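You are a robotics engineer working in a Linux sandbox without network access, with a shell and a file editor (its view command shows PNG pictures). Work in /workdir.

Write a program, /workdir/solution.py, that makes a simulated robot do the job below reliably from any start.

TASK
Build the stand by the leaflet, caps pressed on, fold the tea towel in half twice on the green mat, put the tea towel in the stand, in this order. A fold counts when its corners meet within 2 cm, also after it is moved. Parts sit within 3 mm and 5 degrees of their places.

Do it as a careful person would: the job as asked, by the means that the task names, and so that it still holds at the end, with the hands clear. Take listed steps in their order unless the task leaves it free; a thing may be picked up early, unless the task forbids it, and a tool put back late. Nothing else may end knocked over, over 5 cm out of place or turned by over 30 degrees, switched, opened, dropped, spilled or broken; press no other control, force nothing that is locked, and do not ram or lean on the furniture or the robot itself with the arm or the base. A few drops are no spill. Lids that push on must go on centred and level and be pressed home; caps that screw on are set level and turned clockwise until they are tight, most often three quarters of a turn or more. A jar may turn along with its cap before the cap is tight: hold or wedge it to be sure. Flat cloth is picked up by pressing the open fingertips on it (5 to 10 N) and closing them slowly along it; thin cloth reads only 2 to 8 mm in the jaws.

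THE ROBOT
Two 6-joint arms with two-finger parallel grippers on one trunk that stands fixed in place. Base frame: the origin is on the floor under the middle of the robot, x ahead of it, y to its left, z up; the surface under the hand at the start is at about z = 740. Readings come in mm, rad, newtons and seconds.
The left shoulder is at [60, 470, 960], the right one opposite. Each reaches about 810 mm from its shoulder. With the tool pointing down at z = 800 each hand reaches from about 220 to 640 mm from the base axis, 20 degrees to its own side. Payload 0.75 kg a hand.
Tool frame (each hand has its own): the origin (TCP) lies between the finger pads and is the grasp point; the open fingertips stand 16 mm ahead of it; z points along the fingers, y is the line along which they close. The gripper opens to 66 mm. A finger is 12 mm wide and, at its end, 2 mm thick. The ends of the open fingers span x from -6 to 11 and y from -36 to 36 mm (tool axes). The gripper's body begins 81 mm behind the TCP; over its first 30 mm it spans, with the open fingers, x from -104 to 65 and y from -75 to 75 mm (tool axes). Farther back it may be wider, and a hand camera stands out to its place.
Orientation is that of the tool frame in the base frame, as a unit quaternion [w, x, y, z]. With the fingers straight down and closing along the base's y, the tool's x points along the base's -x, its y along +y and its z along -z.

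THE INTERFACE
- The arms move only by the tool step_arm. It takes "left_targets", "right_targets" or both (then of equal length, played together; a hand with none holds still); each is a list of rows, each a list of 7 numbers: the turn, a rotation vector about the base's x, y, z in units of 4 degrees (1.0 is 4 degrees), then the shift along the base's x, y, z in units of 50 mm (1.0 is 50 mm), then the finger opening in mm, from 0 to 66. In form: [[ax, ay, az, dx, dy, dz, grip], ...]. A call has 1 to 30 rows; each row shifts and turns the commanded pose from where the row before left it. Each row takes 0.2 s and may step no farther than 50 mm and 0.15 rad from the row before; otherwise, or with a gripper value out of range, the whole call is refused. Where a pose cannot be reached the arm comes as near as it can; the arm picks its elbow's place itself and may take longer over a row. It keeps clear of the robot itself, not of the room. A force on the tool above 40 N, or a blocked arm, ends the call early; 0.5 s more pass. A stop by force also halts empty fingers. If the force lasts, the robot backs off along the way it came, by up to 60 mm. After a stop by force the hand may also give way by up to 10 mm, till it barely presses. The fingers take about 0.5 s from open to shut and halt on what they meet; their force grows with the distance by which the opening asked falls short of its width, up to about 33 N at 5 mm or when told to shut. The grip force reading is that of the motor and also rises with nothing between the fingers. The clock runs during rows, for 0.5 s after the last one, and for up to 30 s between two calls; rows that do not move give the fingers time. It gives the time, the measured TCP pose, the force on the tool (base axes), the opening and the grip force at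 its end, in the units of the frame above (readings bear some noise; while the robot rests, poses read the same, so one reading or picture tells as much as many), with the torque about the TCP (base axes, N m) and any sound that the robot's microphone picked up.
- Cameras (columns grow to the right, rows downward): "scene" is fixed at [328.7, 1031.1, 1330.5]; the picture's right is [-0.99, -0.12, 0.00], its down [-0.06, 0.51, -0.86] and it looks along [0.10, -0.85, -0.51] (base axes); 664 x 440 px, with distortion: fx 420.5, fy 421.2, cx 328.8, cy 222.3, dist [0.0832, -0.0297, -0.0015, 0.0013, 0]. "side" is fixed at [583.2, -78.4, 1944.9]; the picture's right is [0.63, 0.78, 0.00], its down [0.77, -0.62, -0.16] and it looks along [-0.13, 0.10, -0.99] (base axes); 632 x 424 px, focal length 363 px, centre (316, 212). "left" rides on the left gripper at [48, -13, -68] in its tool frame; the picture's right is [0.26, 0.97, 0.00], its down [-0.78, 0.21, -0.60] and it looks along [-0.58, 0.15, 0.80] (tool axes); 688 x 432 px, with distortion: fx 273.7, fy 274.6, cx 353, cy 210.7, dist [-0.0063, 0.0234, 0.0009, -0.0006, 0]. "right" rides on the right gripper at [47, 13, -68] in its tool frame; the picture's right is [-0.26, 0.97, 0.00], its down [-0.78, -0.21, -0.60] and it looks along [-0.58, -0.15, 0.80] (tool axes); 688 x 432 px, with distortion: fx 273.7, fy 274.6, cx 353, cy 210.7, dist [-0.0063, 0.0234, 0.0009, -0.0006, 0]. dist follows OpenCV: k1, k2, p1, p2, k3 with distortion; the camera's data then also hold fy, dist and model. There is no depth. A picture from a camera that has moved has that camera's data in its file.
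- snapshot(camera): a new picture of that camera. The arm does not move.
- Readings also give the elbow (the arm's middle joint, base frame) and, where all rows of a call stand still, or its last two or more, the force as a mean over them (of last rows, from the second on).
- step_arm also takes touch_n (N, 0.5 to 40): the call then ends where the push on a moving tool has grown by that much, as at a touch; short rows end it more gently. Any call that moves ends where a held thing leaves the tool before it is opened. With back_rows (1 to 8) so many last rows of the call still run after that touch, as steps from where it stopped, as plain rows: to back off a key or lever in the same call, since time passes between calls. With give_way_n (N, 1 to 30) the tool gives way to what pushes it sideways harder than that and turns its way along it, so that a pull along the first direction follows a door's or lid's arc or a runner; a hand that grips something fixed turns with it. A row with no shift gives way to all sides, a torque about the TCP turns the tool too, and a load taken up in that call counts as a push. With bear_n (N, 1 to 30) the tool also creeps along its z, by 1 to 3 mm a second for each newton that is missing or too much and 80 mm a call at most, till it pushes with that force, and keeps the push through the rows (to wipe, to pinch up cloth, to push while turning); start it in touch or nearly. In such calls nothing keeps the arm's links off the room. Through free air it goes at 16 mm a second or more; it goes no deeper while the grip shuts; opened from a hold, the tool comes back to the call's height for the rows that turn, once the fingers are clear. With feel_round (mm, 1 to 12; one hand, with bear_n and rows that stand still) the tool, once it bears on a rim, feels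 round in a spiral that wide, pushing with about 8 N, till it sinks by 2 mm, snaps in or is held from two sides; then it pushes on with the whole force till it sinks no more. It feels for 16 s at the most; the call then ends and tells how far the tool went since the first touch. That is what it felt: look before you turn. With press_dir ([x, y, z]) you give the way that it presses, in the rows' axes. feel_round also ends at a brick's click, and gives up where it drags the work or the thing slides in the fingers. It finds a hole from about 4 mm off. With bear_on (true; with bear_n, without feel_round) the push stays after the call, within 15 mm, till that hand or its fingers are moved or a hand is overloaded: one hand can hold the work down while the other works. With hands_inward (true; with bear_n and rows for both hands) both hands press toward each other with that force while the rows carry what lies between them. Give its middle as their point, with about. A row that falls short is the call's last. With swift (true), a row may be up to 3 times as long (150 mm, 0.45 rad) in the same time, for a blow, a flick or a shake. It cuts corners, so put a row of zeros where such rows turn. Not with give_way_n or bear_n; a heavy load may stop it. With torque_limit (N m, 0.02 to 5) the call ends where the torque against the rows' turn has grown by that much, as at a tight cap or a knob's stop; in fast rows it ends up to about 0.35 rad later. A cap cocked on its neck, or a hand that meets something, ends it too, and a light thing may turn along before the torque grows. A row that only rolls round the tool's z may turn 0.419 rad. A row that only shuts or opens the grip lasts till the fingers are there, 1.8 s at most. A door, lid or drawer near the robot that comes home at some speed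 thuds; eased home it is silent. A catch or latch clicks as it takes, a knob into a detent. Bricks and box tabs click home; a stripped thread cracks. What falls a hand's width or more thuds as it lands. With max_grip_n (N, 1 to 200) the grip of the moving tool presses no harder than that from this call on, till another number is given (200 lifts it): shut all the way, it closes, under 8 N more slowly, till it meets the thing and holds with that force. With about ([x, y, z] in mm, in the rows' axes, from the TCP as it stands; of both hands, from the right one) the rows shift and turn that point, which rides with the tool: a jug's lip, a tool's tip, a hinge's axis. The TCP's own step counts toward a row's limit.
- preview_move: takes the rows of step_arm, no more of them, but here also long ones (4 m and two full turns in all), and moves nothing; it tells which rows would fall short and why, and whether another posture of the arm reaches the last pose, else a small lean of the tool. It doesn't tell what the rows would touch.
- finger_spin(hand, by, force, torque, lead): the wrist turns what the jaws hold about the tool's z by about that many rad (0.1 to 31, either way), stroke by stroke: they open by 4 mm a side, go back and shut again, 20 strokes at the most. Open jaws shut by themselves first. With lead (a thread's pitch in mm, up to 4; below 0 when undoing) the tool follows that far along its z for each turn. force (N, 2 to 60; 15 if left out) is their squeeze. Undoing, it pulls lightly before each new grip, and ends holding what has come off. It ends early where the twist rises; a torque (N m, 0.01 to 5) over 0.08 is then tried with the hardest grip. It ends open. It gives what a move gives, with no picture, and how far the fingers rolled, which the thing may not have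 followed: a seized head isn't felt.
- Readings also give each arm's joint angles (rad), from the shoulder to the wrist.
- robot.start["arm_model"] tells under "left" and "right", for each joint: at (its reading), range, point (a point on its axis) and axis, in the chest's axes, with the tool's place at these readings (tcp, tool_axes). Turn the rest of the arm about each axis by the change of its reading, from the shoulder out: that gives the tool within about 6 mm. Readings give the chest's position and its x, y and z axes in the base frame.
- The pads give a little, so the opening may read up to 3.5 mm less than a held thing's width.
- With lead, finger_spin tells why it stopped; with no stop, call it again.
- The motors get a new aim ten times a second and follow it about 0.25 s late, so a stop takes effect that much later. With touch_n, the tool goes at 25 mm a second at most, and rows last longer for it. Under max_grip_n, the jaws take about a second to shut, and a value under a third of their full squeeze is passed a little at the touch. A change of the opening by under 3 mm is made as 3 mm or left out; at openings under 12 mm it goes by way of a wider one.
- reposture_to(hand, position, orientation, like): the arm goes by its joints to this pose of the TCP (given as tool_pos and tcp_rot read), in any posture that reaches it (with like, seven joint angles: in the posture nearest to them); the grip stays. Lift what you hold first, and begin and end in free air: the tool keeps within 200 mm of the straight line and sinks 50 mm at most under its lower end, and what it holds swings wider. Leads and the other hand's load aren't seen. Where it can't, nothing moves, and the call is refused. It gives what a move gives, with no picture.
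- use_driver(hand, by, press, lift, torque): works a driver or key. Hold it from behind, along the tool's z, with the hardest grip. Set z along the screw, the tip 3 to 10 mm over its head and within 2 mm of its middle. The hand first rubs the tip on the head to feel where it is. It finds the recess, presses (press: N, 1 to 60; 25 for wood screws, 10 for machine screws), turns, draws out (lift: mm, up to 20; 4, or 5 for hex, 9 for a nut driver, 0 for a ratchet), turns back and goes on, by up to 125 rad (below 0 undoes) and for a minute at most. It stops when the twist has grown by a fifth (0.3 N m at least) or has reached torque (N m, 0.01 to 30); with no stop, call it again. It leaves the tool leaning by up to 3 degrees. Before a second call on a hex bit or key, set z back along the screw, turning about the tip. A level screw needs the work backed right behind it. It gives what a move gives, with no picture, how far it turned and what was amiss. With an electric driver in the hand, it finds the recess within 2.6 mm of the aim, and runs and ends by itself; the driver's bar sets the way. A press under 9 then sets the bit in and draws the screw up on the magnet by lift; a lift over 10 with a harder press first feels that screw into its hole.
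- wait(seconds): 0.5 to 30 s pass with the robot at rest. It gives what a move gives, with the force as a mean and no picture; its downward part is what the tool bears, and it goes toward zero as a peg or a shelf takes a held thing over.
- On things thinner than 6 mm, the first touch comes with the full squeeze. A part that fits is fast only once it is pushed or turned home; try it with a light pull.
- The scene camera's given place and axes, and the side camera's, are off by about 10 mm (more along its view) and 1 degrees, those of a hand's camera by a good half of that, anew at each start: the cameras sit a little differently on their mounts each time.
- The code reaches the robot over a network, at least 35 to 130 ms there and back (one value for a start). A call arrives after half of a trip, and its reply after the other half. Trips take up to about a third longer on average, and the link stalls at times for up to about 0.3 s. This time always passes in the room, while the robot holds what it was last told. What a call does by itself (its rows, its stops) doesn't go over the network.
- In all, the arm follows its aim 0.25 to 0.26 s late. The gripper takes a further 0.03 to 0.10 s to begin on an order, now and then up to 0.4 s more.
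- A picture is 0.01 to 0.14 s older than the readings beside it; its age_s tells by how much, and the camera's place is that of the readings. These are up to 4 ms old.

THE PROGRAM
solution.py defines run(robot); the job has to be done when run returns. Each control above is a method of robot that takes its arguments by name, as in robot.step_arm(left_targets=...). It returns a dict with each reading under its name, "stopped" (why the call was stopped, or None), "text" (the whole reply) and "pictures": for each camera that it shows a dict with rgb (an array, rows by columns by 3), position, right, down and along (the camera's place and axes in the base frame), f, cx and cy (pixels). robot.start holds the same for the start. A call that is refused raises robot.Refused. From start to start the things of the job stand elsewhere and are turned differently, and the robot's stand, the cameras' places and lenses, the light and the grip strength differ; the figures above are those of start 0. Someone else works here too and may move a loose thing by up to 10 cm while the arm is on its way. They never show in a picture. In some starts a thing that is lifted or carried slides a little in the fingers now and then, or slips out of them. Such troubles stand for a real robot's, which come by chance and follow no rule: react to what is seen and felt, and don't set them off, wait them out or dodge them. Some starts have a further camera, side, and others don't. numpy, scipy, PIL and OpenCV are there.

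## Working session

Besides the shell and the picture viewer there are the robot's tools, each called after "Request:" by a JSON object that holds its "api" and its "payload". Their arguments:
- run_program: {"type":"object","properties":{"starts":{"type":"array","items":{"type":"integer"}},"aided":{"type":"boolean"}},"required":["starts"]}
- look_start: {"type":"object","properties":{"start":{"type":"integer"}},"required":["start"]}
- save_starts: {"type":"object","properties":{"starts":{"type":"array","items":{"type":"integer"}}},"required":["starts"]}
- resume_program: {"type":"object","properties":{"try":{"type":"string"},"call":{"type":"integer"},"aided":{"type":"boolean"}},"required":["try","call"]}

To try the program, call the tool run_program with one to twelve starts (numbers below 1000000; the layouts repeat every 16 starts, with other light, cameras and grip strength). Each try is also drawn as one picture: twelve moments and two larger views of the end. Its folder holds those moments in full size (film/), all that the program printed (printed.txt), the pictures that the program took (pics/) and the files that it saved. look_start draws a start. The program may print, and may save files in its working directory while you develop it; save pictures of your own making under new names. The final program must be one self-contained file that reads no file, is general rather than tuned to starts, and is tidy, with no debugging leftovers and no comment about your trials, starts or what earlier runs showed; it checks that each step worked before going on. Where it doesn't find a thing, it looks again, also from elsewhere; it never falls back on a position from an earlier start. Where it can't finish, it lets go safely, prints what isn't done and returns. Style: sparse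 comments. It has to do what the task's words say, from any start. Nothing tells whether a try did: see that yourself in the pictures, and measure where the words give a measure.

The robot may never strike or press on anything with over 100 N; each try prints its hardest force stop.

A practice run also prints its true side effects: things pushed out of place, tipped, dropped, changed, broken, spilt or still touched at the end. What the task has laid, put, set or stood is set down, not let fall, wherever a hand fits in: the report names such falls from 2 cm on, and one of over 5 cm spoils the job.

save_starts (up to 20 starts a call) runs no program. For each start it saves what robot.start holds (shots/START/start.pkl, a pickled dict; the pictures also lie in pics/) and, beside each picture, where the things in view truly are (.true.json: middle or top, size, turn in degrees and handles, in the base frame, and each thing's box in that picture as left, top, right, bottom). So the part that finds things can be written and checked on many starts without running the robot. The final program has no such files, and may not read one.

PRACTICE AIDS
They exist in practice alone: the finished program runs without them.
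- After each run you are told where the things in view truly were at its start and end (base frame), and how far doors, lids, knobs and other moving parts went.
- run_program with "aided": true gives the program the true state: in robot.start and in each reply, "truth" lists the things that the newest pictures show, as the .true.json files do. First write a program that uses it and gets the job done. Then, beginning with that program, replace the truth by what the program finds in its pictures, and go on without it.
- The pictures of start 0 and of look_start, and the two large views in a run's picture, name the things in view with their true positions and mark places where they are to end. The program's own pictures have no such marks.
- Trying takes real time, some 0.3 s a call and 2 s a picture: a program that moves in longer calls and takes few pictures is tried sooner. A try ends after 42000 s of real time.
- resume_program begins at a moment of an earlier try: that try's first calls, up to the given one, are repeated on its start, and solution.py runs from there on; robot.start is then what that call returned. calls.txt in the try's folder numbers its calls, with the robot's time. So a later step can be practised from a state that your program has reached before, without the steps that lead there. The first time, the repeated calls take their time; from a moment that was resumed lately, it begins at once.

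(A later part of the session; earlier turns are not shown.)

```bash
cd /workdir && cat src/b_arm.py src/f_hand.py src/i_run.py
```

```text
# ---------------------------------------------------------------- arms

UPPER_ARM, FOREARM, HAND = np.array([59.6, 0.0, 300.0]), 300.0, 199.8
TIP = 16.0
OPEN = 66.0
SIDEWAYS = [0, 3, 5]
JOINT_LOW = np.array([-2.0, -1.6, 0.45, -2.6, 0.15, -2.9])
JOINT_HIGH = np.array([2.0, 1.17, 2.95, 2.6, 2.1, 2.9])
FRICTION, LOAD_FRICTION = rad([0.33, 0.1, 0.38, 0.15, 0.1, 0.2]), rad([0, 0.08, 0, 0, 0, 0])
SAG = rad([0.0, 0.13, 0.085, 0.0, 0.0, 0.0])
GIVE = rad([0.25, 0.25, 0.25, 0.8, 0.6, 0.8])


class Arm:
    """Kinematics, calibration and friction state of one arm."""

    def __init__(self, name, start):
        self.name = name
        self.side = 1 if name == 'left' else -1
        self.shoulder = np.array(start['arm_model'][name]['point'][1]) + start['chest position']
        self.errors = np.zeros(16)
        self.tint = np.ones(3, np.float32)
        self.grip, self.taken = OPEN, None
        self.update(start)
        self.aim, self.steps = self.read.copy(), 0
        self.slack = np.zeros(6)
        self.goal = self.pose
        self.mount = inverse(self.fk(self.read)) @ camera_pose(start['pictures'][name])

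    def update(self, reply):
        w, x, y, z = reply[self.name + '_tcp_rot']
        axes = Rotation.from_quat([x, y, z, w]).as_matrix()
        self.read = self.ik(frame(reply[self.name + '_tool_pos'], axes))
        self.opening = reply[self.name + '_grip_width']
        self.force = np.array(reply[self.name + '_contact_force'])

    def fk(self, q):
        upper = rz(q[0]) @ ry(q[1])
        fore = upper @ ry(q[2])
        axes = fore @ rz(q[3]) @ ry(q[4]) @ rz(q[5])
        return frame(self.shoulder + upper @ UPPER_ARM + FOREARM * fore[:, 2] + HAND * axes[:, 2], axes)

    def ik(self, pose):
        wrist = pose[:3, 3] - HAND * pose[:3, 2] - self.shoulder
        upper, crook = norm(UPPER_ARM), np.arctan2(UPPER_ARM[0], UPPER_ARM[2])
        bend = np.arccos(np.clip((wrist @ wrist - upper ** 2 - FOREARM ** 2) / (2 * upper * FOREARM), -1, 1))
        waist = bearing(wrist)
        lift = (np.arctan2(norm(wrist[:2]), wrist[2]) - crook
                - np.arctan2(FOREARM * np.sin(bend), upper + FOREARM * np.cos(bend)))
        rest = (rz(waist) @ ry(lift + bend + crook)).T @ pose[:3, :3]
        return np.array([waist, lift, bend + crook, bearing(rest[:, 2]),
                         np.arccos(np.clip(rest[2, 2], -1, 1)), np.arctan2(rest[2, 1], -rest[2, 0])])

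    def margin(self, pose):
        """How far the nearest joint is from its limit at this pose; below zero it is out of reach."""
        q = self.ik(pose)
        return min((q - JOINT_LOW).min(), (JOINT_HIGH - q).min())

    @staticmethod
    def load(q):
        """Rough gravity torque on each joint, N m."""
        fore = ry(q[1] + q[2])
        hand = fore @ rz(q[3]) @ ry(q[4])
        lever = np.cross(hand[:, 2], -0.7 * UP)
        elbow = lever[1] + 4.1 * fore[0, 2]
        shoulder = elbow + 0.024 * (ry(q[1]) @ UPPER_ARM)[0]
        return np.array([0.0, shoulder, elbow, lever @ fore[:, 2], lever @ hand[:, 1], 0.0])

    def offsets(self, q, errors=None):
        errors = self.errors if errors is None else errors
        flex = np.r_[0, errors[12:16], 0] * (self.load(q) - [0, 8, 4, 0, 0, 0])
        return rad(errors[:6] + flex)

    def true_camera(self, q, errors=None):
        errors = self.errors if errors is None else errors
        mount = frame(self.mount[:3, 3] + errors[6:9], spin(rad(errors[9:12])) @ self.mount[:3, :3])
        return self.fk(q + self.offsets(q, errors)) @ mount

    @property
    def pose(self):
        return self.fk(self.read + self.offsets(self.read))

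    def reading_for(self, pose):
        q = self.ik(pose)
        return q - self.offsets(q)

    def lag(self, q, slack):
        """How far the joints rest from their aim after moving in the directions slack (-1 to 1)."""
        load = self.load(q)
        return SAG * load - slack * (FRICTION + LOAD_FRICTION * np.abs(load))

    def torques(self, q, force):
        """The joint torques, in N m, with which the fingertips exert a force."""
        tip = apply(self.fk(q), TIP * UP)
        return np.array([(apply(self.fk(q + 1e-3 * joint), TIP * UP) - tip) @ force for joint in np.eye(6)])

    def natural_heading(self, point):
        return bearing(point - self.shoulder)


def camera_pose(picture):
    axes = np.array([picture['right'], picture['down'], picture['along']], float).T
    return frame(picture['position'], Rotation.from_matrix(axes).as_matrix())


class Rig:
    """Moves the arms to true poses and takes pictures."""

    def __init__(self, robot):
        self.robot = robot
        self.left, self.right = Arm('left', robot.start), Arm('right', robot.start)
        self.arms = (self.left, self.right)
        self.clock = 0.0  #dev
        self.calls = 0  #dev
        self.truth = robot.start.get('truth')  #dev

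    def note(self, reply):
        for arm in self.arms:
            arm.update(reply)
        self.clock = reply['clock']  #dev
        self.calls += 1  #dev
        self.reply = reply  #dev
        for line in reply['text'].split('\n'):  #dev
            if 'sound' in line.lower() or 'heard' in line.lower(): say('   SOUND', self.calls, line)  #dev
        return reply

    def aim_at(self, arm, q):
        """Gives the arm an absolute aim: steps let its aim drift, and after a stop it is not known."""
        aim = arm.fk(q)
        x, y, z, w = Rotation.from_matrix(aim[:3, :3]).as_quat()
        self.note(self.robot.reposture_to(hand=arm.name, position=aim[:3, 3].tolist(), orientation=[w, x, y, z]))
        arm.aim, arm.steps = q, 0

    def resync(self, arm, pose):
        q = arm.reading_for(pose)
        arm.goal, arm.slack = pose, np.clip((q - arm.read) / rad(0.3), -1, 1)
        self.aim_at(arm, q - arm.lag(q, arm.slack))

    def send(self, aims, grips=None, **options):
        """Plays joint aims, {arm: [q, ...]}, ramping to any new grips; returns why it was stopped, if it was."""
        count, first = len(next(iter(aims.values()))), 0
        widths = {arm: np.linspace(arm.grip, (grips or {}).get(arm, arm.grip), count + 1)[1:] for arm in aims}
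        while first < count:
            rows, part = {}, slice(first, first + 30)
            for arm, path in aims.items():
                poses = [arm.fk(q) for q in [arm.aim] + path[part]]
                rows[arm.name + '_targets'] = [
                    [*(deg(turn_of(b @ inverse(a))) / 4).tolist(), *((b - a)[:3, 3] / 50).tolist(), float(width)]
                    for a, b, width in zip(poses, poses[1:], widths[arm][part])]
                arm.aim, arm.grip, arm.steps = path[part][-1], widths[arm][part][-1], arm.steps + 1
            reply = self.note(self.robot.step_arm(**rows, **options))
            keep('step', self.calls, [(a.name, a.aim.copy(), a.read.copy(), a.force, np.array(reply[a.name + '_moment']), reply.get(a.name + '_mean force'), a.slack.copy()) for a in aims])  #dev
            stopped = reply['stopped'] or ('out of reach' if 'out of reach' in reply['text'] else None)
            if stopped: say('   STOP', stopped, [l for l in reply['text'].split('\n') if 'reach' in l])  #dev
            slip = re.search(r'row (\d+).*left the tool', stopped or '')
            if slip and grips:
                # Cloth that shifts between moving jaws counts as lost.
                first += int(slip[1])
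                for arm in aims:
                    arm.grip = widths[arm][first - 1]
                    self.aim_at(arm, aims[arm][first - 1])
            elif stopped:
                for arm in aims:
                    self.resync(arm, arm.pose)
                return stopped
            else:
                first += 30
        return None

    @staticmethod
    def eased(paths, speed):
        """The places on the paths, counted in poses, of rows that ease in and out."""
        spans = np.max([[max(norm((b - a)[:3, 3]), 270 * norm(turn_of(b @ inverse(a))), 1e-3)
                         for a, b in zip(path, path[1:])] for path in paths], axis=0)
        marks, steps = np.r_[0, np.cumsum(spans)], []
        while sum(steps) < marks[-1]:
            steps.insert(0, min(0.2 * speed, 6.0 * 2 ** min(len(steps), 4)))
        if len(steps) > 3:
            steps = [steps[0] / 2] + steps
        return np.interp(np.cumsum(steps) / sum(steps) * marks[-1], marks, np.arange(len(marks)))

    def follow(self, paths, speed=180.0, pressing=False, push=None, **options):
        """Moves along {arm: [pose, ...]} together, at no speed a row to each pose.

        push is {arm: the force to exert, one for all poses or one for each}.
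        """
        paths = {arm: [arm.goal] + path for arm, path in paths.items()}
        count = len(next(iter(paths.values())))
        places = self.eased(paths.values(), speed) if speed else range(1, count)
        aims, slacks = {}, {}
        for arm, path in paths.items():
            aims[arm] = []
            last, slack = arm.reading_for(path[0]), arm.slack
            for place in places:
                k = min(int(place), count - 2)
                pose = blend(path[k], path[k + 1], place - k)
                q = arm.reading_for(pose)
                if arm.margin(pose) < min(-0.06, arm.margin(path[0]) - 0.01) or abs(q[5] - last[5]) > 1:
                    raise Trouble(f'the {arm.name} arm cannot reach {pose[:3, 3].round()}')
                torque = arm.torques(q, np.resize(push[arm], (count - 1, 3))[min(int(np.ceil(place)), count - 1) - 1]) if push else np.zeros(6)
                slack = np.clip(slack + (q - last) / rad(0.1), -1, 1)
                slack[1:3] = np.where(np.abs(torque) > 0.3, np.sign(torque), slack)[1:3]
                if pressing:
                    slack[1] = max(slack[1], 0.3)
                last = q
                aims[arm].append(q + GIVE * torque - arm.lag(q, slack))
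            slacks[arm] = slack
        aims = self.within_limits(aims)
        for arm, path in paths.items():
            arm.goal, arm.slack = path[-1], slacks[arm]
        return self.send(aims, **options)

    @staticmethod
    def within_limits(aims):
        """Splits the rows that would step too far."""
        out = {arm: [] for arm in aims}
        for row in zip(*aims.values()):
            lasts = [out[arm][-1] if out[arm] else arm.aim for arm in aims]
            pairs = [(arm.fk(a), arm.fk(b)) for arm, a, b in zip(aims, lasts, row)]
            parts = int(max(max(norm((b - a)[:3, 3]) / 47, norm(turn_of(b @ inverse(a))) / 0.143) for a, b in pairs)) + 1
            for arm, a, b in zip(aims, lasts, row):
                out[arm] += [a + (b - a) * (k + 1) / parts for k in range(parts)]
        return out

    def move(self, arm, *poses, speed=180.0):
        """A free move; a wide turn of the wrist goes the way that its joint allows."""
        if arm.steps > 10 and arm.goal[2, 3] > TABLE + 120:
            with contextlib.suppress(self.robot.Refused):
                self.aim_at(arm, arm.aim)
        path = [arm.goal]
        for pose in poses:
            start, roll = path[-1], (arm.ik(path[-1])[5], arm.ik(pose)[5])
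            if abs(roll[1] - roll[0]) > 1.5:
                for share in (0.25, 0.5, 0.75):
                    fingers = unit(start[:3, 2] + share * (pose[:3, 2] - start[:3, 2]))
                    axes = spin(np.cross(start[:3, 2], fingers)) @ start[:3, :3]
                    q = arm.ik(frame(blend(start, pose, share)[:3, 3], axes))
                    path.append(arm.fk(np.r_[q[:5], roll[0] + share * (roll[1] - roll[0])]))
            path.append(pose)
        self.move_together({arm: path[1:]}, speed)

    def move_together(self, paths, speed=180.0, **options):
        stopped = self.follow(paths, speed, **options)
        if stopped:
            raise Trouble(f'a move was stopped: {stopped}')

    def settle(self, *arms, within=1.0, tries=5):
        """Works off what friction left of the way to the goal."""
        for _ in range(tries):
            aims = {}
            for arm in arms:
                miss = arm.goal @ inverse(arm.pose)
                if max(norm((arm.goal - arm.pose)[:3, 3]), 130 * norm(turn_of(miss))) < within:
                    continue
                q = arm.reading_for(arm.goal)
                due = np.abs(q - arm.read) > within * rad([0.055, 0.055, 0.08, 0.15, 0.15, 0.2])
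                way = np.sign(q - arm.read)
                onward = due & (way * arm.slack > 0.99)
                arm.slack = np.where(due, way, arm.slack)
                aim = np.where(onward, arm.aim + q - arm.read, np.where(due, q - arm.lag(q, 0.85 * arm.slack), arm.aim))
                aims[arm] = [(arm.aim + aim) / 2, aim]
            if not aims or self.send(aims):
                break
            say('      settle', *[np.r_[(a.goal - a.pose)[:3, 3], deg(turn_of(a.goal @ inverse(a.pose)))] for a in aims])  #dev

    def home_in(self, arm, pose, within=0.35, tries=14):
        """Comes down onto pose again and again, each time with only the joints that are still off."""
        want = arm.reading_for(pose)
        out, radius = toward(want[0]), norm((pose[:3, 3] - arm.shoulder)[:2])
        away = rad([0.6, -1.2, -1.3, 0.8, 2.5, 1.0])
        lag, back = arm.lag(want, -np.sign(away)), arm.lag(want, np.sign(away))
        moving, count, still = np.ones(6, bool), np.zeros(6), arm.aim
        for attempt in range(tries):
            rows = [want + away - back] * 2 + [want + share * away - lag for share in (0.5, 0.15, 0)]
            if self.send({arm: [np.where(moving, row, still) for row in rows]}):
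                raise Trouble('the hand was stopped above the stand')
            count += moving
            lag += moving * (arm.read - arm.aim - lag) / np.minimum(count, 3)
            still = arm.aim.copy()
            still[SIDEWAYS] = (arm.read - (lag + back) / 2)[SIDEWAYS]
            miss, turn = apply(pose, TIP * UP) - apply(arm.pose, TIP * UP), turn_of(pose @ inverse(arm.pose))[2]
            allowed = within * (1 + 0.08 * attempt)
            swing = miss @ np.cross(UP, out)
            moving[0] = abs(swing) > allowed
            moving[[1, 2, 4]] = abs(miss @ out) > 1.3 * allowed or abs(miss[2]) > 2
            want[0] = arm.read[0] + moving[0] * swing / radius
            twist = turn - (want[0] - arm.read[0])
            moving[3], moving[5] = False, 130 * abs(twist) > allowed
            want[5] = arm.read[5] - twist
            say('      home', np.array([miss @ out, swing, miss[2], deg(turn)]), moving.astype(int))  #dev
            if not moving.any():
                break
        arm.goal, arm.slack = arm.pose, -np.sign(away)
        arm.slack[SIDEWAYS] = 0
        return still - arm.read

    def jaws(self, arm, opening, rows=1, **options):
        arm.grip = opening
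        self.send({arm: [arm.aim] * rows}, **options)
        return arm.opening

    def shoot(self, arm, tag=''):
        reply = self.robot.snapshot(camera=arm.name)
        picture = reply['pictures'][arm.name]
        self.truth = reply.get('truth')  #dev
        shot = Shot(picture, arm)
        say('   shot', self.calls + 1, arm.name, tag, 't', self.clock, arm.pose[:3, 3])  #dev
        self.calls += 1  #dev
        keep('shot', self.calls, tag, arm.name, {**picture, 'rgb': packed(picture['rgb']), 'tint': arm.tint}, arm.errors.copy(), arm.mount, arm.opening, self.truth)  #dev
        return shot


# ---------------------------------------------------------------- looking, taking and setting down

CAMERA_TURN = rad(14.5)
CLEAR = TABLE + 145


def leaned(arm, pose, pivot=None, margin=0.1):
    """The pose, leaned away from the shoulder about pivot just enough to be in reach."""
    pivot = pose[:3, 3] if pivot is None else pivot
    axis = toward(arm.natural_heading(pivot) - np.pi / 2)
    for angle in rad(np.arange(0, 60, 2.0)):
        option = frame(pivot, spin(axis * angle)) @ shifted(pose, -pivot)
        if arm.margin(option) > margin or arm.ik(option)[4] < JOINT_LOW[4] + margin:
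            return option
    return pose


def view_pose(arm, target, heading, distance, slant=9.0, tilt=0.0):
    """The camera faces heading and sees target slant degrees below its picture's top, tilt degrees off the vertical."""
    pose = tool_pose(target, heading - arm.side * CAMERA_TURN)
    sight = rz(heading) @ ry(np.pi - rad(slant)) @ UP
    pose = shifted(pose, -distance * sight - pose[:3, :3] @ arm.mount[:3, 3])
    pose = frame(target, spin(toward(heading - np.pi / 2) * rad(tilt - slant))) @ shifted(pose, -target)
    return leaned(arm, pose, target, 0.15)


def tip_pose(point, heading, pitch=0.0):
    """The tool with the lowest corner of its fingertips at point."""
    pose = tool_pose(point, heading, pitch)
    return shifted(pose, -pose[:3, :3] @ [8 * np.tanh(pitch * 8), 0, TIP])


def least_pitch(arm, point, heading, margin=0.12):
    for pitch in rad(np.arange(0, 41, 2.5)):
        if arm.margin(tip_pose(point, heading, pitch)) > margin:
            break
    return pitch


def handy(arm, point, heading):
    """heading or its opposite, whichever suits the wrist; it is biased toward the middle of the table."""
    best = arm.natural_heading(point) - 0.25 * arm.side
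    return best + wrap(heading - best, np.pi)


class Hands(Rig):
    """Moves that serve every kind of part."""

    def travel(self, arm, *poses, height=CLEAR, opening=None):
        """Goes to the first pose over the given height, and on through the others."""
        start, end = arm.goal, poses[0]
        over = [leaned(arm, raised(pose, height - pose[2, 3]), margin=0.0) for pose in (start, end) if pose[2, 3] < height - 1]
        if opening is not None and start[2, 3] < height - 1:
            self.move(arm, over.pop(0))
        arm.grip = arm.grip if opening is None else opening
        self.move(arm, *over, *poses)

    def rest(self, arm):
        self.travel(arm, tool_pose(arm.shoulder + [280, 0, 20], 0))

    def look(self, arm, target, heading, distance, slant=9.0, tilt=9.0, tag=''):
        self.travel(arm, view_pose(arm, target, heading, distance, slant, tilt), opening=OPEN if arm.grip else None)
        return self.shoot(arm, tag)

    def grasp(self, arm, pose, opening):
        """Comes down along the fingers and shuts them; returns the width held."""
        back = -pose[:3, 2]
        self.travel(arm, shifted(pose, 45 * back), shifted(pose, 22 * back), opening=opening)
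        self.settle(arm, within=2.5, tries=2)
        self.lower(arm, pose)
        arm.taken = pose
        return self.jaws(arm, 0)

    def lower(self, arm, pose):
        """Comes down to pose, the last of the way by the readings."""
        self.move(arm, raised(pose, 5), speed=50)
        for _ in range(2):
            left = arm.pose[2, 3] - pose[2, 3]
            if left > 1.2:
                self.sink(arm, [raised(arm.goal, -min(left - 0.3, 7))], arm.aim - arm.reading_for(arm.goal), 4.0)

    def let_go(self, arm, by=14.0):
        self.jaws(arm, min(arm.opening + by, OPEN))
        arm.taken = None
        self.move(arm, leaned(arm, shifted(arm.goal, -30 * arm.goal[:3, 2]), margin=0.0), speed=100)

    def free_hands(self):
        """Puts back what the hands hold and takes them out of the way."""
        for arm in sorted(self.arms, key=lambda arm: arm.taken is not None):
            if arm.taken is not None and self.jaws(arm, 0) > 4:
                self.travel(arm, raised(arm.taken, 20))
                self.lower(arm, arm.taken)
            if arm.grip < 1:
                self.let_go(arm)
            self.rest(arm)

    def sink(self, arm, poses, bias, step):
        """Goes through poses in short rows, with the offset of the aim that home_in has found."""
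        rows = []
        for a, b in zip([arm.goal] + poses, poses):
            count = int(norm((b - a)[:3, 3]) / step) + 1
            rows += [arm.reading_for(blend(a, b, (k + 1) / count)) + bias for k in range(count)]
        arm.goal = poses[-1]
        return self.send({arm: rows + rows[-1:]})

    def press(self, arm, forces, floor):
        """Pushes straight down with each force in turn, following what gives way until the tool is down to floor."""
        bias = arm.aim - arm.reading_for(arm.goal)
        for force in forces:
            arm.goal = frame(at_height(arm.goal[:3, 3], arm.pose[2, 3]), arm.goal[:3, :3])
            if arm.goal[2, 3] < floor:
                break
            q = arm.reading_for(arm.goal)
            aim = q + bias + GIVE * arm.torques(q, -force * UP)
            stopped = self.send({arm: [(arm.aim + aim) / 2, aim, aim]})
            say('   press', force, (arm.pose - arm.goal)[:3, 3], deg(turn_of(arm.pose @ inverse(arm.goal))), arm.force)  #dev
            if stopped:
                break

    def drag(self, arm, start, end, heading):
        """Presses the open fingertips on a spot and pulls it along."""
        pitch = max(least_pitch(arm, spot, heading) for spot in (start, end))
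        start, end = tip_pose(start, heading, pitch), tip_pose(end, heading, pitch)
        self.travel(arm, raised(start, 40), raised(start, 12), opening=OPEN)
        self.settle(arm, within=2)
        self.move(arm, raised(start, -3), speed=30)
        self.move_together({arm: [raised(end, -3)]}, speed=40, pressing=True)
        self.move(arm, raised(end, 50), speed=100)


# ---------------------------------------------------------------- the whole job

class Job(Folder):
    def steps(self):
        steps = [('calibrating the hands', self.prepare), ('making room', self.make_room), ('clearing the base', self.park_board)]
        steps += [(f'part {count + 1} of the stand', functools.partial(self.add, count)) for count in range(len(LEAFLET))]
        steps += [(f'cap {count + 1}', functools.partial(self.add_cap, seat)) for count, seat in enumerate(CAP_SEATS)]
        return steps + [('the first fold', self.fold_lengthwise), ('the second fold', self.fold_across),
                        ('putting the towel in the stand', self.stow), ('laying it flat there', self.tidy)]

    def make_room(self):
        self.survey_stand()
        self.square_towel(22)
        self.free_hands()

    def attempt(self, step):
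        """Runs a step; returns what went wrong, if anything did."""
        try:
            step()
        except (Trouble, self.robot.Refused) as trouble:
            say('TROUBLE', self.calls, trouble, '|', *[f.name for f in traceback.extract_tb(trouble.__traceback__)[1:]]); peek(self, 'trouble')  #dev
            return trouble
        return None

    def work(self, steps):
        for done, (name, step) in enumerate(steps):
            for self.troubled in (False, True, True, True):
                trouble = self.attempt(step)
                if trouble is None:
                    break
                self.slats, self.caps = [], []
                self.attempt(self.free_hands)
            else:
                print(f'Stopped at {name}: {trouble}. Not done: {", ".join(name for name, _ in steps[done:])}.')
                return
            checkpoint(self, name)  #dev


def run(robot):
    job = Job(robot)
    job.work(job.steps())
```

```bash
cd /workdir && cat dev/devtools.py dev/e51.py dev/e50.py dev/t60.py dev/t65.py; cat dev/lib.py | head -80
```

```text
def watch(rig, arm, target, heading, distance, tilt):
    rig.travel(arm, view_pose(arm, target, heading, distance, 10, tilt), opening=66)
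    rig.watcher = arm.name

def peek(rig, tag, cams=('scene',)):
    cams = ([rig.watcher] if getattr(rig, 'watcher', None) else []) + list(cams)
    for c in cams:
        r = rig.robot.snapshot(camera=c); rig.calls += 1
        keep('peek', tag, c, packed(r['pictures'][c]['rgb']))
    rig.truth = r.get('truth')
    for t in rig.truth or []:
        if t['name'] == 'tea towel':
            c = np.array(t['own_corners'])
            f = lambda v: str(np.round(v).astype(int).tolist()).replace(' ', '')
            say('PEEK', rig.calls, tag, f(c), 'gaps', f(c[3] - c[0]), f(c[2] - c[1]), *(['second', f(c[0] - c[1]), f(c[3] - c[2]), 'worst', round(max(norm(a - b) for a in c for b in c))] if norm(c[0] - c[1]) < 100 else []))
            return np.array(t['own_corners'])

def run_number():
    import os
    return int(os.path.basename(os.getcwd()).split('_')[0])

def start_number():
    import os
    return int(os.path.basename(os.getcwd()).split('start')[1].split('_')[0])

def checkpoint(job, tag):
    state = {k: v for k, v in vars(job).items() if k not in ('robot', 'reply', 'left', 'right', 'arms', 'built', 'slats', 'truth')}
    state.update(built=len(job.built), left=vars(job.left), right=vars(job.right))
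    pickle.dump(state, open(f'state_{job.calls}.pkl', 'wb')); say('CHECKPOINT', tag, job.calls, 't', job.clock)

def restored(cls, robot, run, call):
    class R:
        start = pickle.load(open(f'/workdir/shots/{start_number() % 16}/start.pkl', 'rb'))
    job = cls(R); job.robot = robot
    state = pickle.load(open(f'/workdir/runs/{run:03d}_start{start_number()}/state_{call}.pkl', 'rb'))
    for arm in job.arms: vars(arm).update(state.pop(arm.name))
    vars(job).update(state); job.built = LEAFLET[:job.built]
    return job
VARIANTS = {}
def run(robot):
    try:
        P.update(VARIANTS.get(start_number() // 16, {}))
        job = Job(robot)
        job.prepare(); job.make_room(); peek(job, 'room')
        job.fold_lengthwise(); checkpoint(job, 'fold1')
        job.fold_across(); checkpoint(job, 'fold2')
    except Exception:
        say(traceback.format_exc())
def run(robot):
    try:
        job = Job(robot)
        job.work(job.steps())
        say('END', job.calls, job.clock)
    except Exception:
        say(traceback.format_exc())
# corners of layers L1..L4 in the fold's own axes (side, end), relative to their mean: tag RUN...
import re,sys,glob,numpy as np
tags=sys.argv[1].split(',')
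for r in sys.argv[2:]:
  for d in sorted(glob.glob(f'/workdir/runs/{r}*'),key=lambda d:(d.split('start')[0],int(d.split('start')[1].split('_')[0]))):
    try: L=open(d+'/log.txt').read().split('\n')
    except: continue
    op=[l.split()[-1] for l in L if re.match(r'FAR \[',l)]
    out=f"{d.split('/')[-1]:13s} op {op[-1][:4] if op else '-':5s}"
    for tag in tags:
        P=[l for l in L if re.match(rf'PEEK \d+ {tag} ',l)]
        if not P: continue
        c=np.array(eval(P[-1].split()[3]),float)
        if np.linalg.norm(c[0]-c[1])>200: out+=f" | {tag} L {(c[3]-c[0])[:2].astype(int)} R {(c[2]-c[1])[:2].astype(int)}"; continue
        q=c[[0,3,2,1]]; w=max(np.linalg.norm(a-b) for a in c for b in c); q=q-q[0]
        f=lambda v:' '.join(f'{int(x):3d}' for x in v[1:])
        out+=f" | {tag} x {f(q[:,0])} y {f(q[:,1])} z {f(q[:,2])} w {w:3.0f}"
    print(out)
from lib import *
import os
ims=[];lab=[]
tag=sys.argv[1]
for r in sys.argv[2:]:
    S=[s for s in shots(r,tag,tint=False) if s.tag==tag]
    for s in (S if os.environ.get('ALL') else S[:1]):
        C=np.array([t for t in s.truth if t['name']=='tea towel'][0]['own_corners'],float)
        if norm(C[0]-C[1])>250: C=C[[0,3]] if s.arm.name=='left' else C[[1,2]]
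        c=C.mean(0)
        ch=Chart(c[:2]-[70,65 if s.arm.name=='left' else 30],c[:2]+[25,30 if s.arm.name=='left' else 65],0.33)
        im=lookup(s.rgb,ch.pixels(s,743),cv2.INTER_CUBIC)
        for q,col in zip(C,[(0,0,255),(255,0,255),(255,160,0),(0,255,255)]): dots(im,ch.cells(s.on_plane(s.project(q),743)),col,2)
        ims.append(im); lab.append(r[4:]+s.arm.name[0])
grid(ims,cols=int(os.environ.get('COLS',5)),labels=lab)
import sys,glob,types,pickle,numpy as np,cv2
sol=types.ModuleType('sol'); sys.modules['sol']=sol
exec(compile(''.join(open(f).read() for f in sorted(glob.glob('/workdir/src/*.py'))),'/workdir/dev/_all.py','exec'),sol.__dict__)
open('/workdir/dev/_all.py','w').write(''.join(open(f).read() for f in sorted(glob.glob('/workdir/src/*.py'))))
from sol import *
np.set_printoptions(precision=2,suppress=True,linewidth=200)
def start(s): return pickle.load(open(f'/workdir/shots/{s%16}/start.pkl','rb'))
def rundir(r): return glob.glob(f'/workdir/runs/{r}')[0] if '/' not in r else r
def records(r,kind=None):
    out=[]
    with open(rundir(r)+'/log.pkl','rb') as f:
        while True:
            try: e=pickle.load(f)
            except Exception: break
            if kind is None or e[0]==kind:
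                un=lambda x: x if x.ndim==3 else cv2.imdecode(x,1)[...,::-1].copy()
                if e[0]=='shot': e[4]['rgb']=un(e[4]['rgb'])
                if e[0]=='peek': e=e[:3]+(un(e[3]),)
                out.append(e)
    return out
_S0=None
_T={}
def tints(r):
    if r not in _T:
        S=shots(r,'cal',False); _T[r]={}
        for h in ('left','right'):
            Q=[s for s in S if s.arm.name==h]
            if Q:
                for s in Q: s.arm=Q[0].arm
                balance(Q[0].arm,Q,np.array([430,0,741.])); _T[r][h]=Q[0].arm.tint
    return _T[r]
PAL=np.array([[0,0,0],[70,70,70],[255,0,0],[0,200,220],[0,130,0],[220,160,60],[255,255,255]],np.uint8)
def shots(r,tag=None,tint=True):
    global _S0
    _S0=_S0 or start(0); out=[]
    E=records(r,'shot'); last={e[3]:e[5] for e in E}
    for _,n,t,h,pic,err,mount,op,truth in E:
        if not err.any(): err=last[h]
        if tag is not None and not t.startswith(tag): continue
        a=Arm(h,_S0); a.errors=err; a.mount=mount; a.opening=op
        a.tint=[e for e in E if e[3]==h][-1][4]['tint'] if 'tint' in pic else tints(r).get(h,a.tint) if tint else a.tint
        s=Shot(pic,a); s.tag=t; s.n=n; s.truth=truth; out.append(s)
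    return out
def grid(ims,fn='/workdir/view/a.png',cols=2,scale=1,labels=None):
    ims=[np.ascontiguousarray(i if i.ndim==3 else np.dstack([i]*3)) for i in ims]
    if scale!=1: ims=[cv2.resize(i,None,fx=scale,fy=scale,interpolation=cv2.INTER_AREA if scale<1 else cv2.INTER_CUBIC) for i in ims]
    H=max(i.shape[0] for i in ims);W=max(i.shape[1] for i in ims)
    out=np.zeros((H*((len(ims)+cols-1)//cols),W*min(cols,len(ims)),3),np.uint8)
    for k,i in enumerate(ims):
        y,x=k//cols*H,k%cols*W; out[y:y+i.shape[0],x:x+i.shape[1]]=i
        if labels: cv2.putText(out,str(labels[k]),(x+3,y+14),0,0.5,(255,255,0),1)
    cv2.imwrite(fn,out[:,:,::-1])
def dots(im,uv,c=(0,255,0),r=1):
    for u in np.reshape(uv,(-1,2)):
        if np.abs(u).max()<3000: cv2.circle(im,(int(round(u[0]*16)),int(round(u[1]*16))),int(r*16),c,-1,cv2.LINE_AA,4)
def truth_things(s):
    import json
    seen={}
    for f in glob.glob(f'/workdir/shots/{s%16}/pics/*.true.json'):
        for t in json.load(open(f))['things']: seen[(t['name'],tuple(t.get('centre',t.get('top'))))]=t
    return list(seen.values())
def overlay(s,things):
    im=s.rgb.copy()
    for t in things:
        if 'centre' not in t or 'yaw' not in t: continue
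        T=frame(t['centre'],rz(rad(t['yaw'])))
        if 'slat' in t['name'] and 'board' not in t['name']:
            L=t['size'][0]/2; dots(im,s.project(apply(T,[[a*L,b*9,5.5] for a in(-1,1) for b in (-1,1)]+[[L-10,0,5.5],[10-L,0,5.5]])),(255,0,255))
        if t['name']=='stand':
            dots(im,s.project(apply(T,[[a*113,b*143,-27.5] for a in(-1,1) for b in (-1,1)]+[[a*100,b*130,z] for a in(-1,1) for b in (-1,1) for z in (-27.5,39.5)])),(0,0,255))
        if t['name']=='dowel cap': dots(im,s.project(apply(T,[[0,0,9.5]])),(0,255,0))
    return im
def peeks(r,cam='scene',box=None): 
    E=[e for e in records(r,'peek') if e[2]==cam]
    return [e[3] if box is None else e[3][box[1]:box[3],box[0]:box[2]] for e in E],[e[1] for e in E]
def draw_fit(im,shape,pose,s):
    c,m,p=edge_profiles(shape,pose,s,4)
    if not len(c): return im
    o,w=edge_offsets(c,0.8); good=(np.abs(o)<1)&(w>0.4); k=im.shape[1]/s.rgb.shape[1]
    uv=(s.project(apply(pose,p))+0.5)*k-0.5
```

```bash
cd /workdir && python3 - <<'E'
exec(open('dev/ed.py').read())
sub('src/e_find.py',("HALF_TURN = frame(axes=rz(np.pi))","BAND = 35.5\nHALF_TURN = frame(axes=rz(np.pi))"))
E
cat > dev/t66.py <<'E'
from lib import *
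import os,re
for r in sys.argv[1:]:
  for d in sorted(glob.glob(f'/workdir/runs/{r}*')):
    S=[s for s in shots(d,'open',tint=False) if s.tag=='open']
    for s in S:
        T={t['name']:t for t in s.truth}
        C=np.array(T['tea towel']['own_corners'],float)
        n=int(d.split('start')[1].split('_')[0])
        m=[t for t in truth_things(n) if 'mat' in t['name']][0]
        mat=frame(at_height(np.array(m.get('centre',m.get('top'))),CLOTH))
        v=ClothView([s],mat)
        c,share=v.corner(frame(at_height(C.mean(0),CLOTH)),1,(50,30),40)
        end,short=v.shortfall(frame(apply(c,[-16,0,0])))
        print(d[-14:],'share %.2f'%share,'short',short,'true', C[:,1].max()-C[1,1], 'L3-L4',C[2,1]-C[1,1],'end err',end[1,3]-C[:,1].max())
E
cd dev && python3 t66.py 116 112; cat ed.py
```

```text
ns/116_start13 share 0.37 short 8.5 true 227.0 L3-L4 208.0 end err -5.314510178364799
ns/116_start20 share 0.89 short 19.5 true 19.0 L3-L4 19.0 end err -1.6611559230376827
ns/116_start22 share 0.62 short 19.5 true 31.0 L3-L4 31.0 end err -13.686149025903447
ns/116_start23 share 0.81 short 18.5 true 19.0 L3-L4 19.0 end err 0.7136885029401938
ns/116_start29 share 0.68 short -24.5 true 18.0 L3-L4 18.0 end err -36.008001154051826
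ns/116_start36 share 0.62 short 18.5 true 21.0 L3-L4 21.0 end err -4.060079917944222
ns/116_start39 share 0.75 short 18.5 true 18.0 L3-L4 18.0 end err 1.7646539939377117
uns/116_start4 share 0.84 short 18.5 true 19.0 L3-L4 17.0 end err -4.425428780242086
uns/116_start5 share 0.56 short inf true 217.0 L3-L4 202.0 end err -31.6037958881476
uns/116_start6 share 0.78 short 25.5 true 26.0 L3-L4 26.0 end err -0.5171983007690244
uns/116_start7 share 0.71 short 18.5 true 19.0 L3-L4 19.0 end err 0.5967974802877549
ns/112_start13 share 0.71 short 21.5 true 25.0 L3-L4 24.0 end err 3.518975101863731
ns/112_start13 share 0.65 short 15.5 true 17.0 L3-L4 17.0 end err 3.9822854130160863
ns/112_start15 share 0.91 short 20.5 true 19.0 L3-L4 19.0 end err 2.0
ns/112_start15 share 0.96 short 15.5 true 16.0 L3-L4 16.0 end err -0.37036477760710795
uns/112_start3 share 0.76 short 19.5 true 19.0 L3-L4 17.0 end err 0.08839041986178131
uns/112_start3 share 0.57 short 12.5 true 9.0 L3-L4 9.0 end err 2.0042138014972863
uns/112_start4 share 0.66 short 24.5 true 28.0 L3-L4 28.0 end err -3.176728908932688
uns/112_start4 share 0.61 short -0.5 true 20.0 L3-L4 20.0 end err -23.866450005530396
uns/112_start5 share 0.62 short 30.5 true 33.0 L3-L4 23.0 end err 6.279193781475787
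uns/112_start5 share 0.84 short 22.5 true 25.0 L3-L4 24.0 end err 5.062062409266148
uns/112_start6 share 0.61 short 18.5 true 19.0 L3-L4 19.0 end err -1.9214652390069773
uns/112_start6 share 0.71 short 13.5 true 14.0 L3-L4 14.0 end err -4.071272643039293
uns/112_start7 share 0.47 short -0.5 true 150.0 L3-L4 142.0 end err -7.914377493850193
uns/112_start7 share 0.42 short -0.5 true 150.0 L3-L4 142.0 end err -7.887857870517877
uns/112_start9 share 0.86 short 3.5 true 3.0 L3-L4 3.0 end err -1.568594365456761
uns/112_start9 share 0.92 short -1.5 true 0.0 L3-L4 -1.0 end err -4.620262912023605
def sub(fn, *pairs):
    s=open(fn).read()
    for a,b in pairs:
        assert s.count(a)==1, (fn, a, s.count(a))
        s=s.replace(a,b)
    open(fn,'w').write(s)
def between(fn, a, b, new):
    s=open(fn).read(); i=s.index(a); j=len(s) if b is None else s.index(b,i+1)
    open(fn,'w').write(s[:i]+new+s[j:])
```

View /workdir/view/a.png

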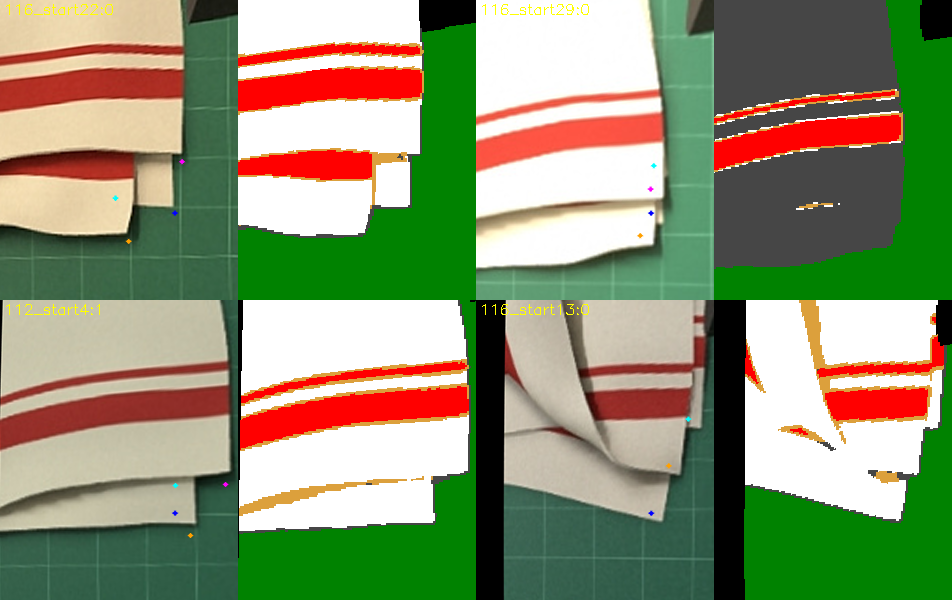

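```bash
cd /workdir && python3 - <<'E'
exec(open('dev/ed.py').read())
sub('src/c_shot.py',("bright & (red > 0.92 * green)],\n","bright & (red > 0.92 * green) | glare],\n"),
 ("        warm = np.log(red / blue)\n","        warm, glare = np.log(red / blue), self.smooth[..., :2].min(2) > 235\n"))
between('src/e_find.py',"    def shortfall(self",None,'''    def shortfall(self, corner):
        """Where along the y of a corner the pile ends, and how far its top layer, told by the red band, stops short of that."""
        along, found = np.arange(-95.0, 30), []
        for inset in (14, 24, 34):
            spots = apply(corner, np.stack(np.broadcast_arrays(np.arange(-3.0, 4)[:, None] - inset, along, 3.0), -1))
            colours = self.shots[0].colour_at(spots)
            cloth = np.flatnonzero(np.isin(colours, (PALE, RED, WOOD)).mean(0) > 0.5)
            band = np.flatnonzero(np.convolve((colours == RED).mean(0), np.ones(8), 'valid') > 6.8)
            if len(cloth) and len(band):
                end = along[cloth[np.argmax(np.r_[np.diff(cloth), 99] > 8)]]
                found.append((end, end - along[band[0]] - BAND))
        return max(found, key=lambda pair: pair[1]) if found else (0, np.inf)
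''')
sub('src/h_towel.py',("            end, short = view.shortfall(frame(apply(corner, [-16, 0, 0]), axes))\n","            corner = frame(corner[:3, 3], axes)\n            end, short = view.shortfall(corner)\n"),
 ("            corner, share = view.corner(frame(corner[:3, 3], axes), 1, (50, 30), 40)\n","            corner, share = view.corner(corner, 1, (50, 30), 40)\n"),
 ("self.jog(arm, end, short,","self.jog(arm, corner @ frame([-18, end, 0]), short,"))
sub('dev/t66.py',("end,short=v.shortfall(frame(apply(c,[-16,0,0])))","end,short=v.shortfall(frame(c[:3,3])); end=shifted(c,[0,end,0])"))
E
cd dev && python3 t66.py 116 112
```

```text
ns/116_start13 share 0.37 short 9.5 true 227.0 L3-L4 208.0 end err -4.477134878477699
ns/116_start20 share 0.89 short 20.5 true 19.0 L3-L4 19.0 end err -1.4985312229247825
ns/116_start22 share 0.62 short 30.5 true 31.0 L3-L4 31.0 end err -2.4308034942579297
ns/116_start23 share 0.81 short 18.5 true 19.0 L3-L4 19.0 end err 0.5510638028272954
ns/116_start29 share 0.68 short 19.5 true 18.0 L3-L4 18.0 end err 8.573167673022198
ns/116_start36 share 0.62 short 19.5 true 21.0 L3-L4 21.0 end err -3.557128477300523
ns/116_start39 share 0.75 short 17.5 true 18.0 L3-L4 18.0 end err 0.6020292938248133
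uns/116_start4 share 0.84 short 18.5 true 19.0 L3-L4 17.0 end err -4.680774311887603
uns/116_start5 share 0.56 short 7.5 true 217.0 L3-L4 202.0 end err -1.7664205882605017
uns/116_start6 share 0.78 short 25.5 true 26.0 L3-L4 26.0 end err -1.3545736006561242
uns/116_start7 share 0.71 short 19.5 true 19.0 L3-L4 19.0 end err 1.2692528925702096
ns/112_start13 share 0.71 short 22.5 true 25.0 L3-L4 24.0 end err 3.607394177384549
ns/112_start13 share 0.65 short 16.5 true 17.0 L3-L4 17.0 end err 4.401116585942063
ns/112_start15 share 0.91 short 22.5 true 19.0 L3-L4 19.0 end err 3.0
ns/112_start15 share 0.96 short 16.5 true 16.0 L3-L4 16.0 end err -0.5329894777200082
uns/112_start3 share 0.76 short 18.5 true 19.0 L3-L4 17.0 end err -0.5850225270540648
uns/112_start3 share 0.57 short 15.5 true 9.0 L3-L4 9.0 end err 2.3308008545814403
uns/112_start4 share 0.66 short 24.5 true 28.0 L3-L4 28.0 end err -3.5955600818586504
uns/112_start4 share 0.61 short 17.5 true 20.0 L3-L4 20.0 end err -5.703825305417496
uns/112_start5 share 0.62 short 28.5 true 33.0 L3-L4 23.0 end err 3.951649193758243
uns/112_start5 share 0.84 short 23.5 true 25.0 L3-L4 24.0 end err 5.734517821548604
uns/112_start6 share 0.61 short 18.5 true 19.0 L3-L4 19.0 end err 0.2411594611059229
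uns/112_start6 share 0.71 short 14.5 true 14.0 L3-L4 14.0 end err -3.9828535675184753
uns/112_start7 share 0.47 short 6.5 true 150.0 L3-L4 142.0 end err -1.3332086667761587
uns/112_start7 share 0.42 short 5.5 true 150.0 L3-L4 142.0 end err -2.3066890434438463
uns/112_start9 share 0.86 short 5.5 true 3.0 L3-L4 3.0 end err 0.012574461617269606
uns/112_start9 share 0.92 short 0.5 true 0.0 L3-L4 -1.0 end err -4.039094084949582
```

```bash
cd /workdir && python3 dev/build.py dev/devtools.py dev/e51.py
```

```text
(no output)
```

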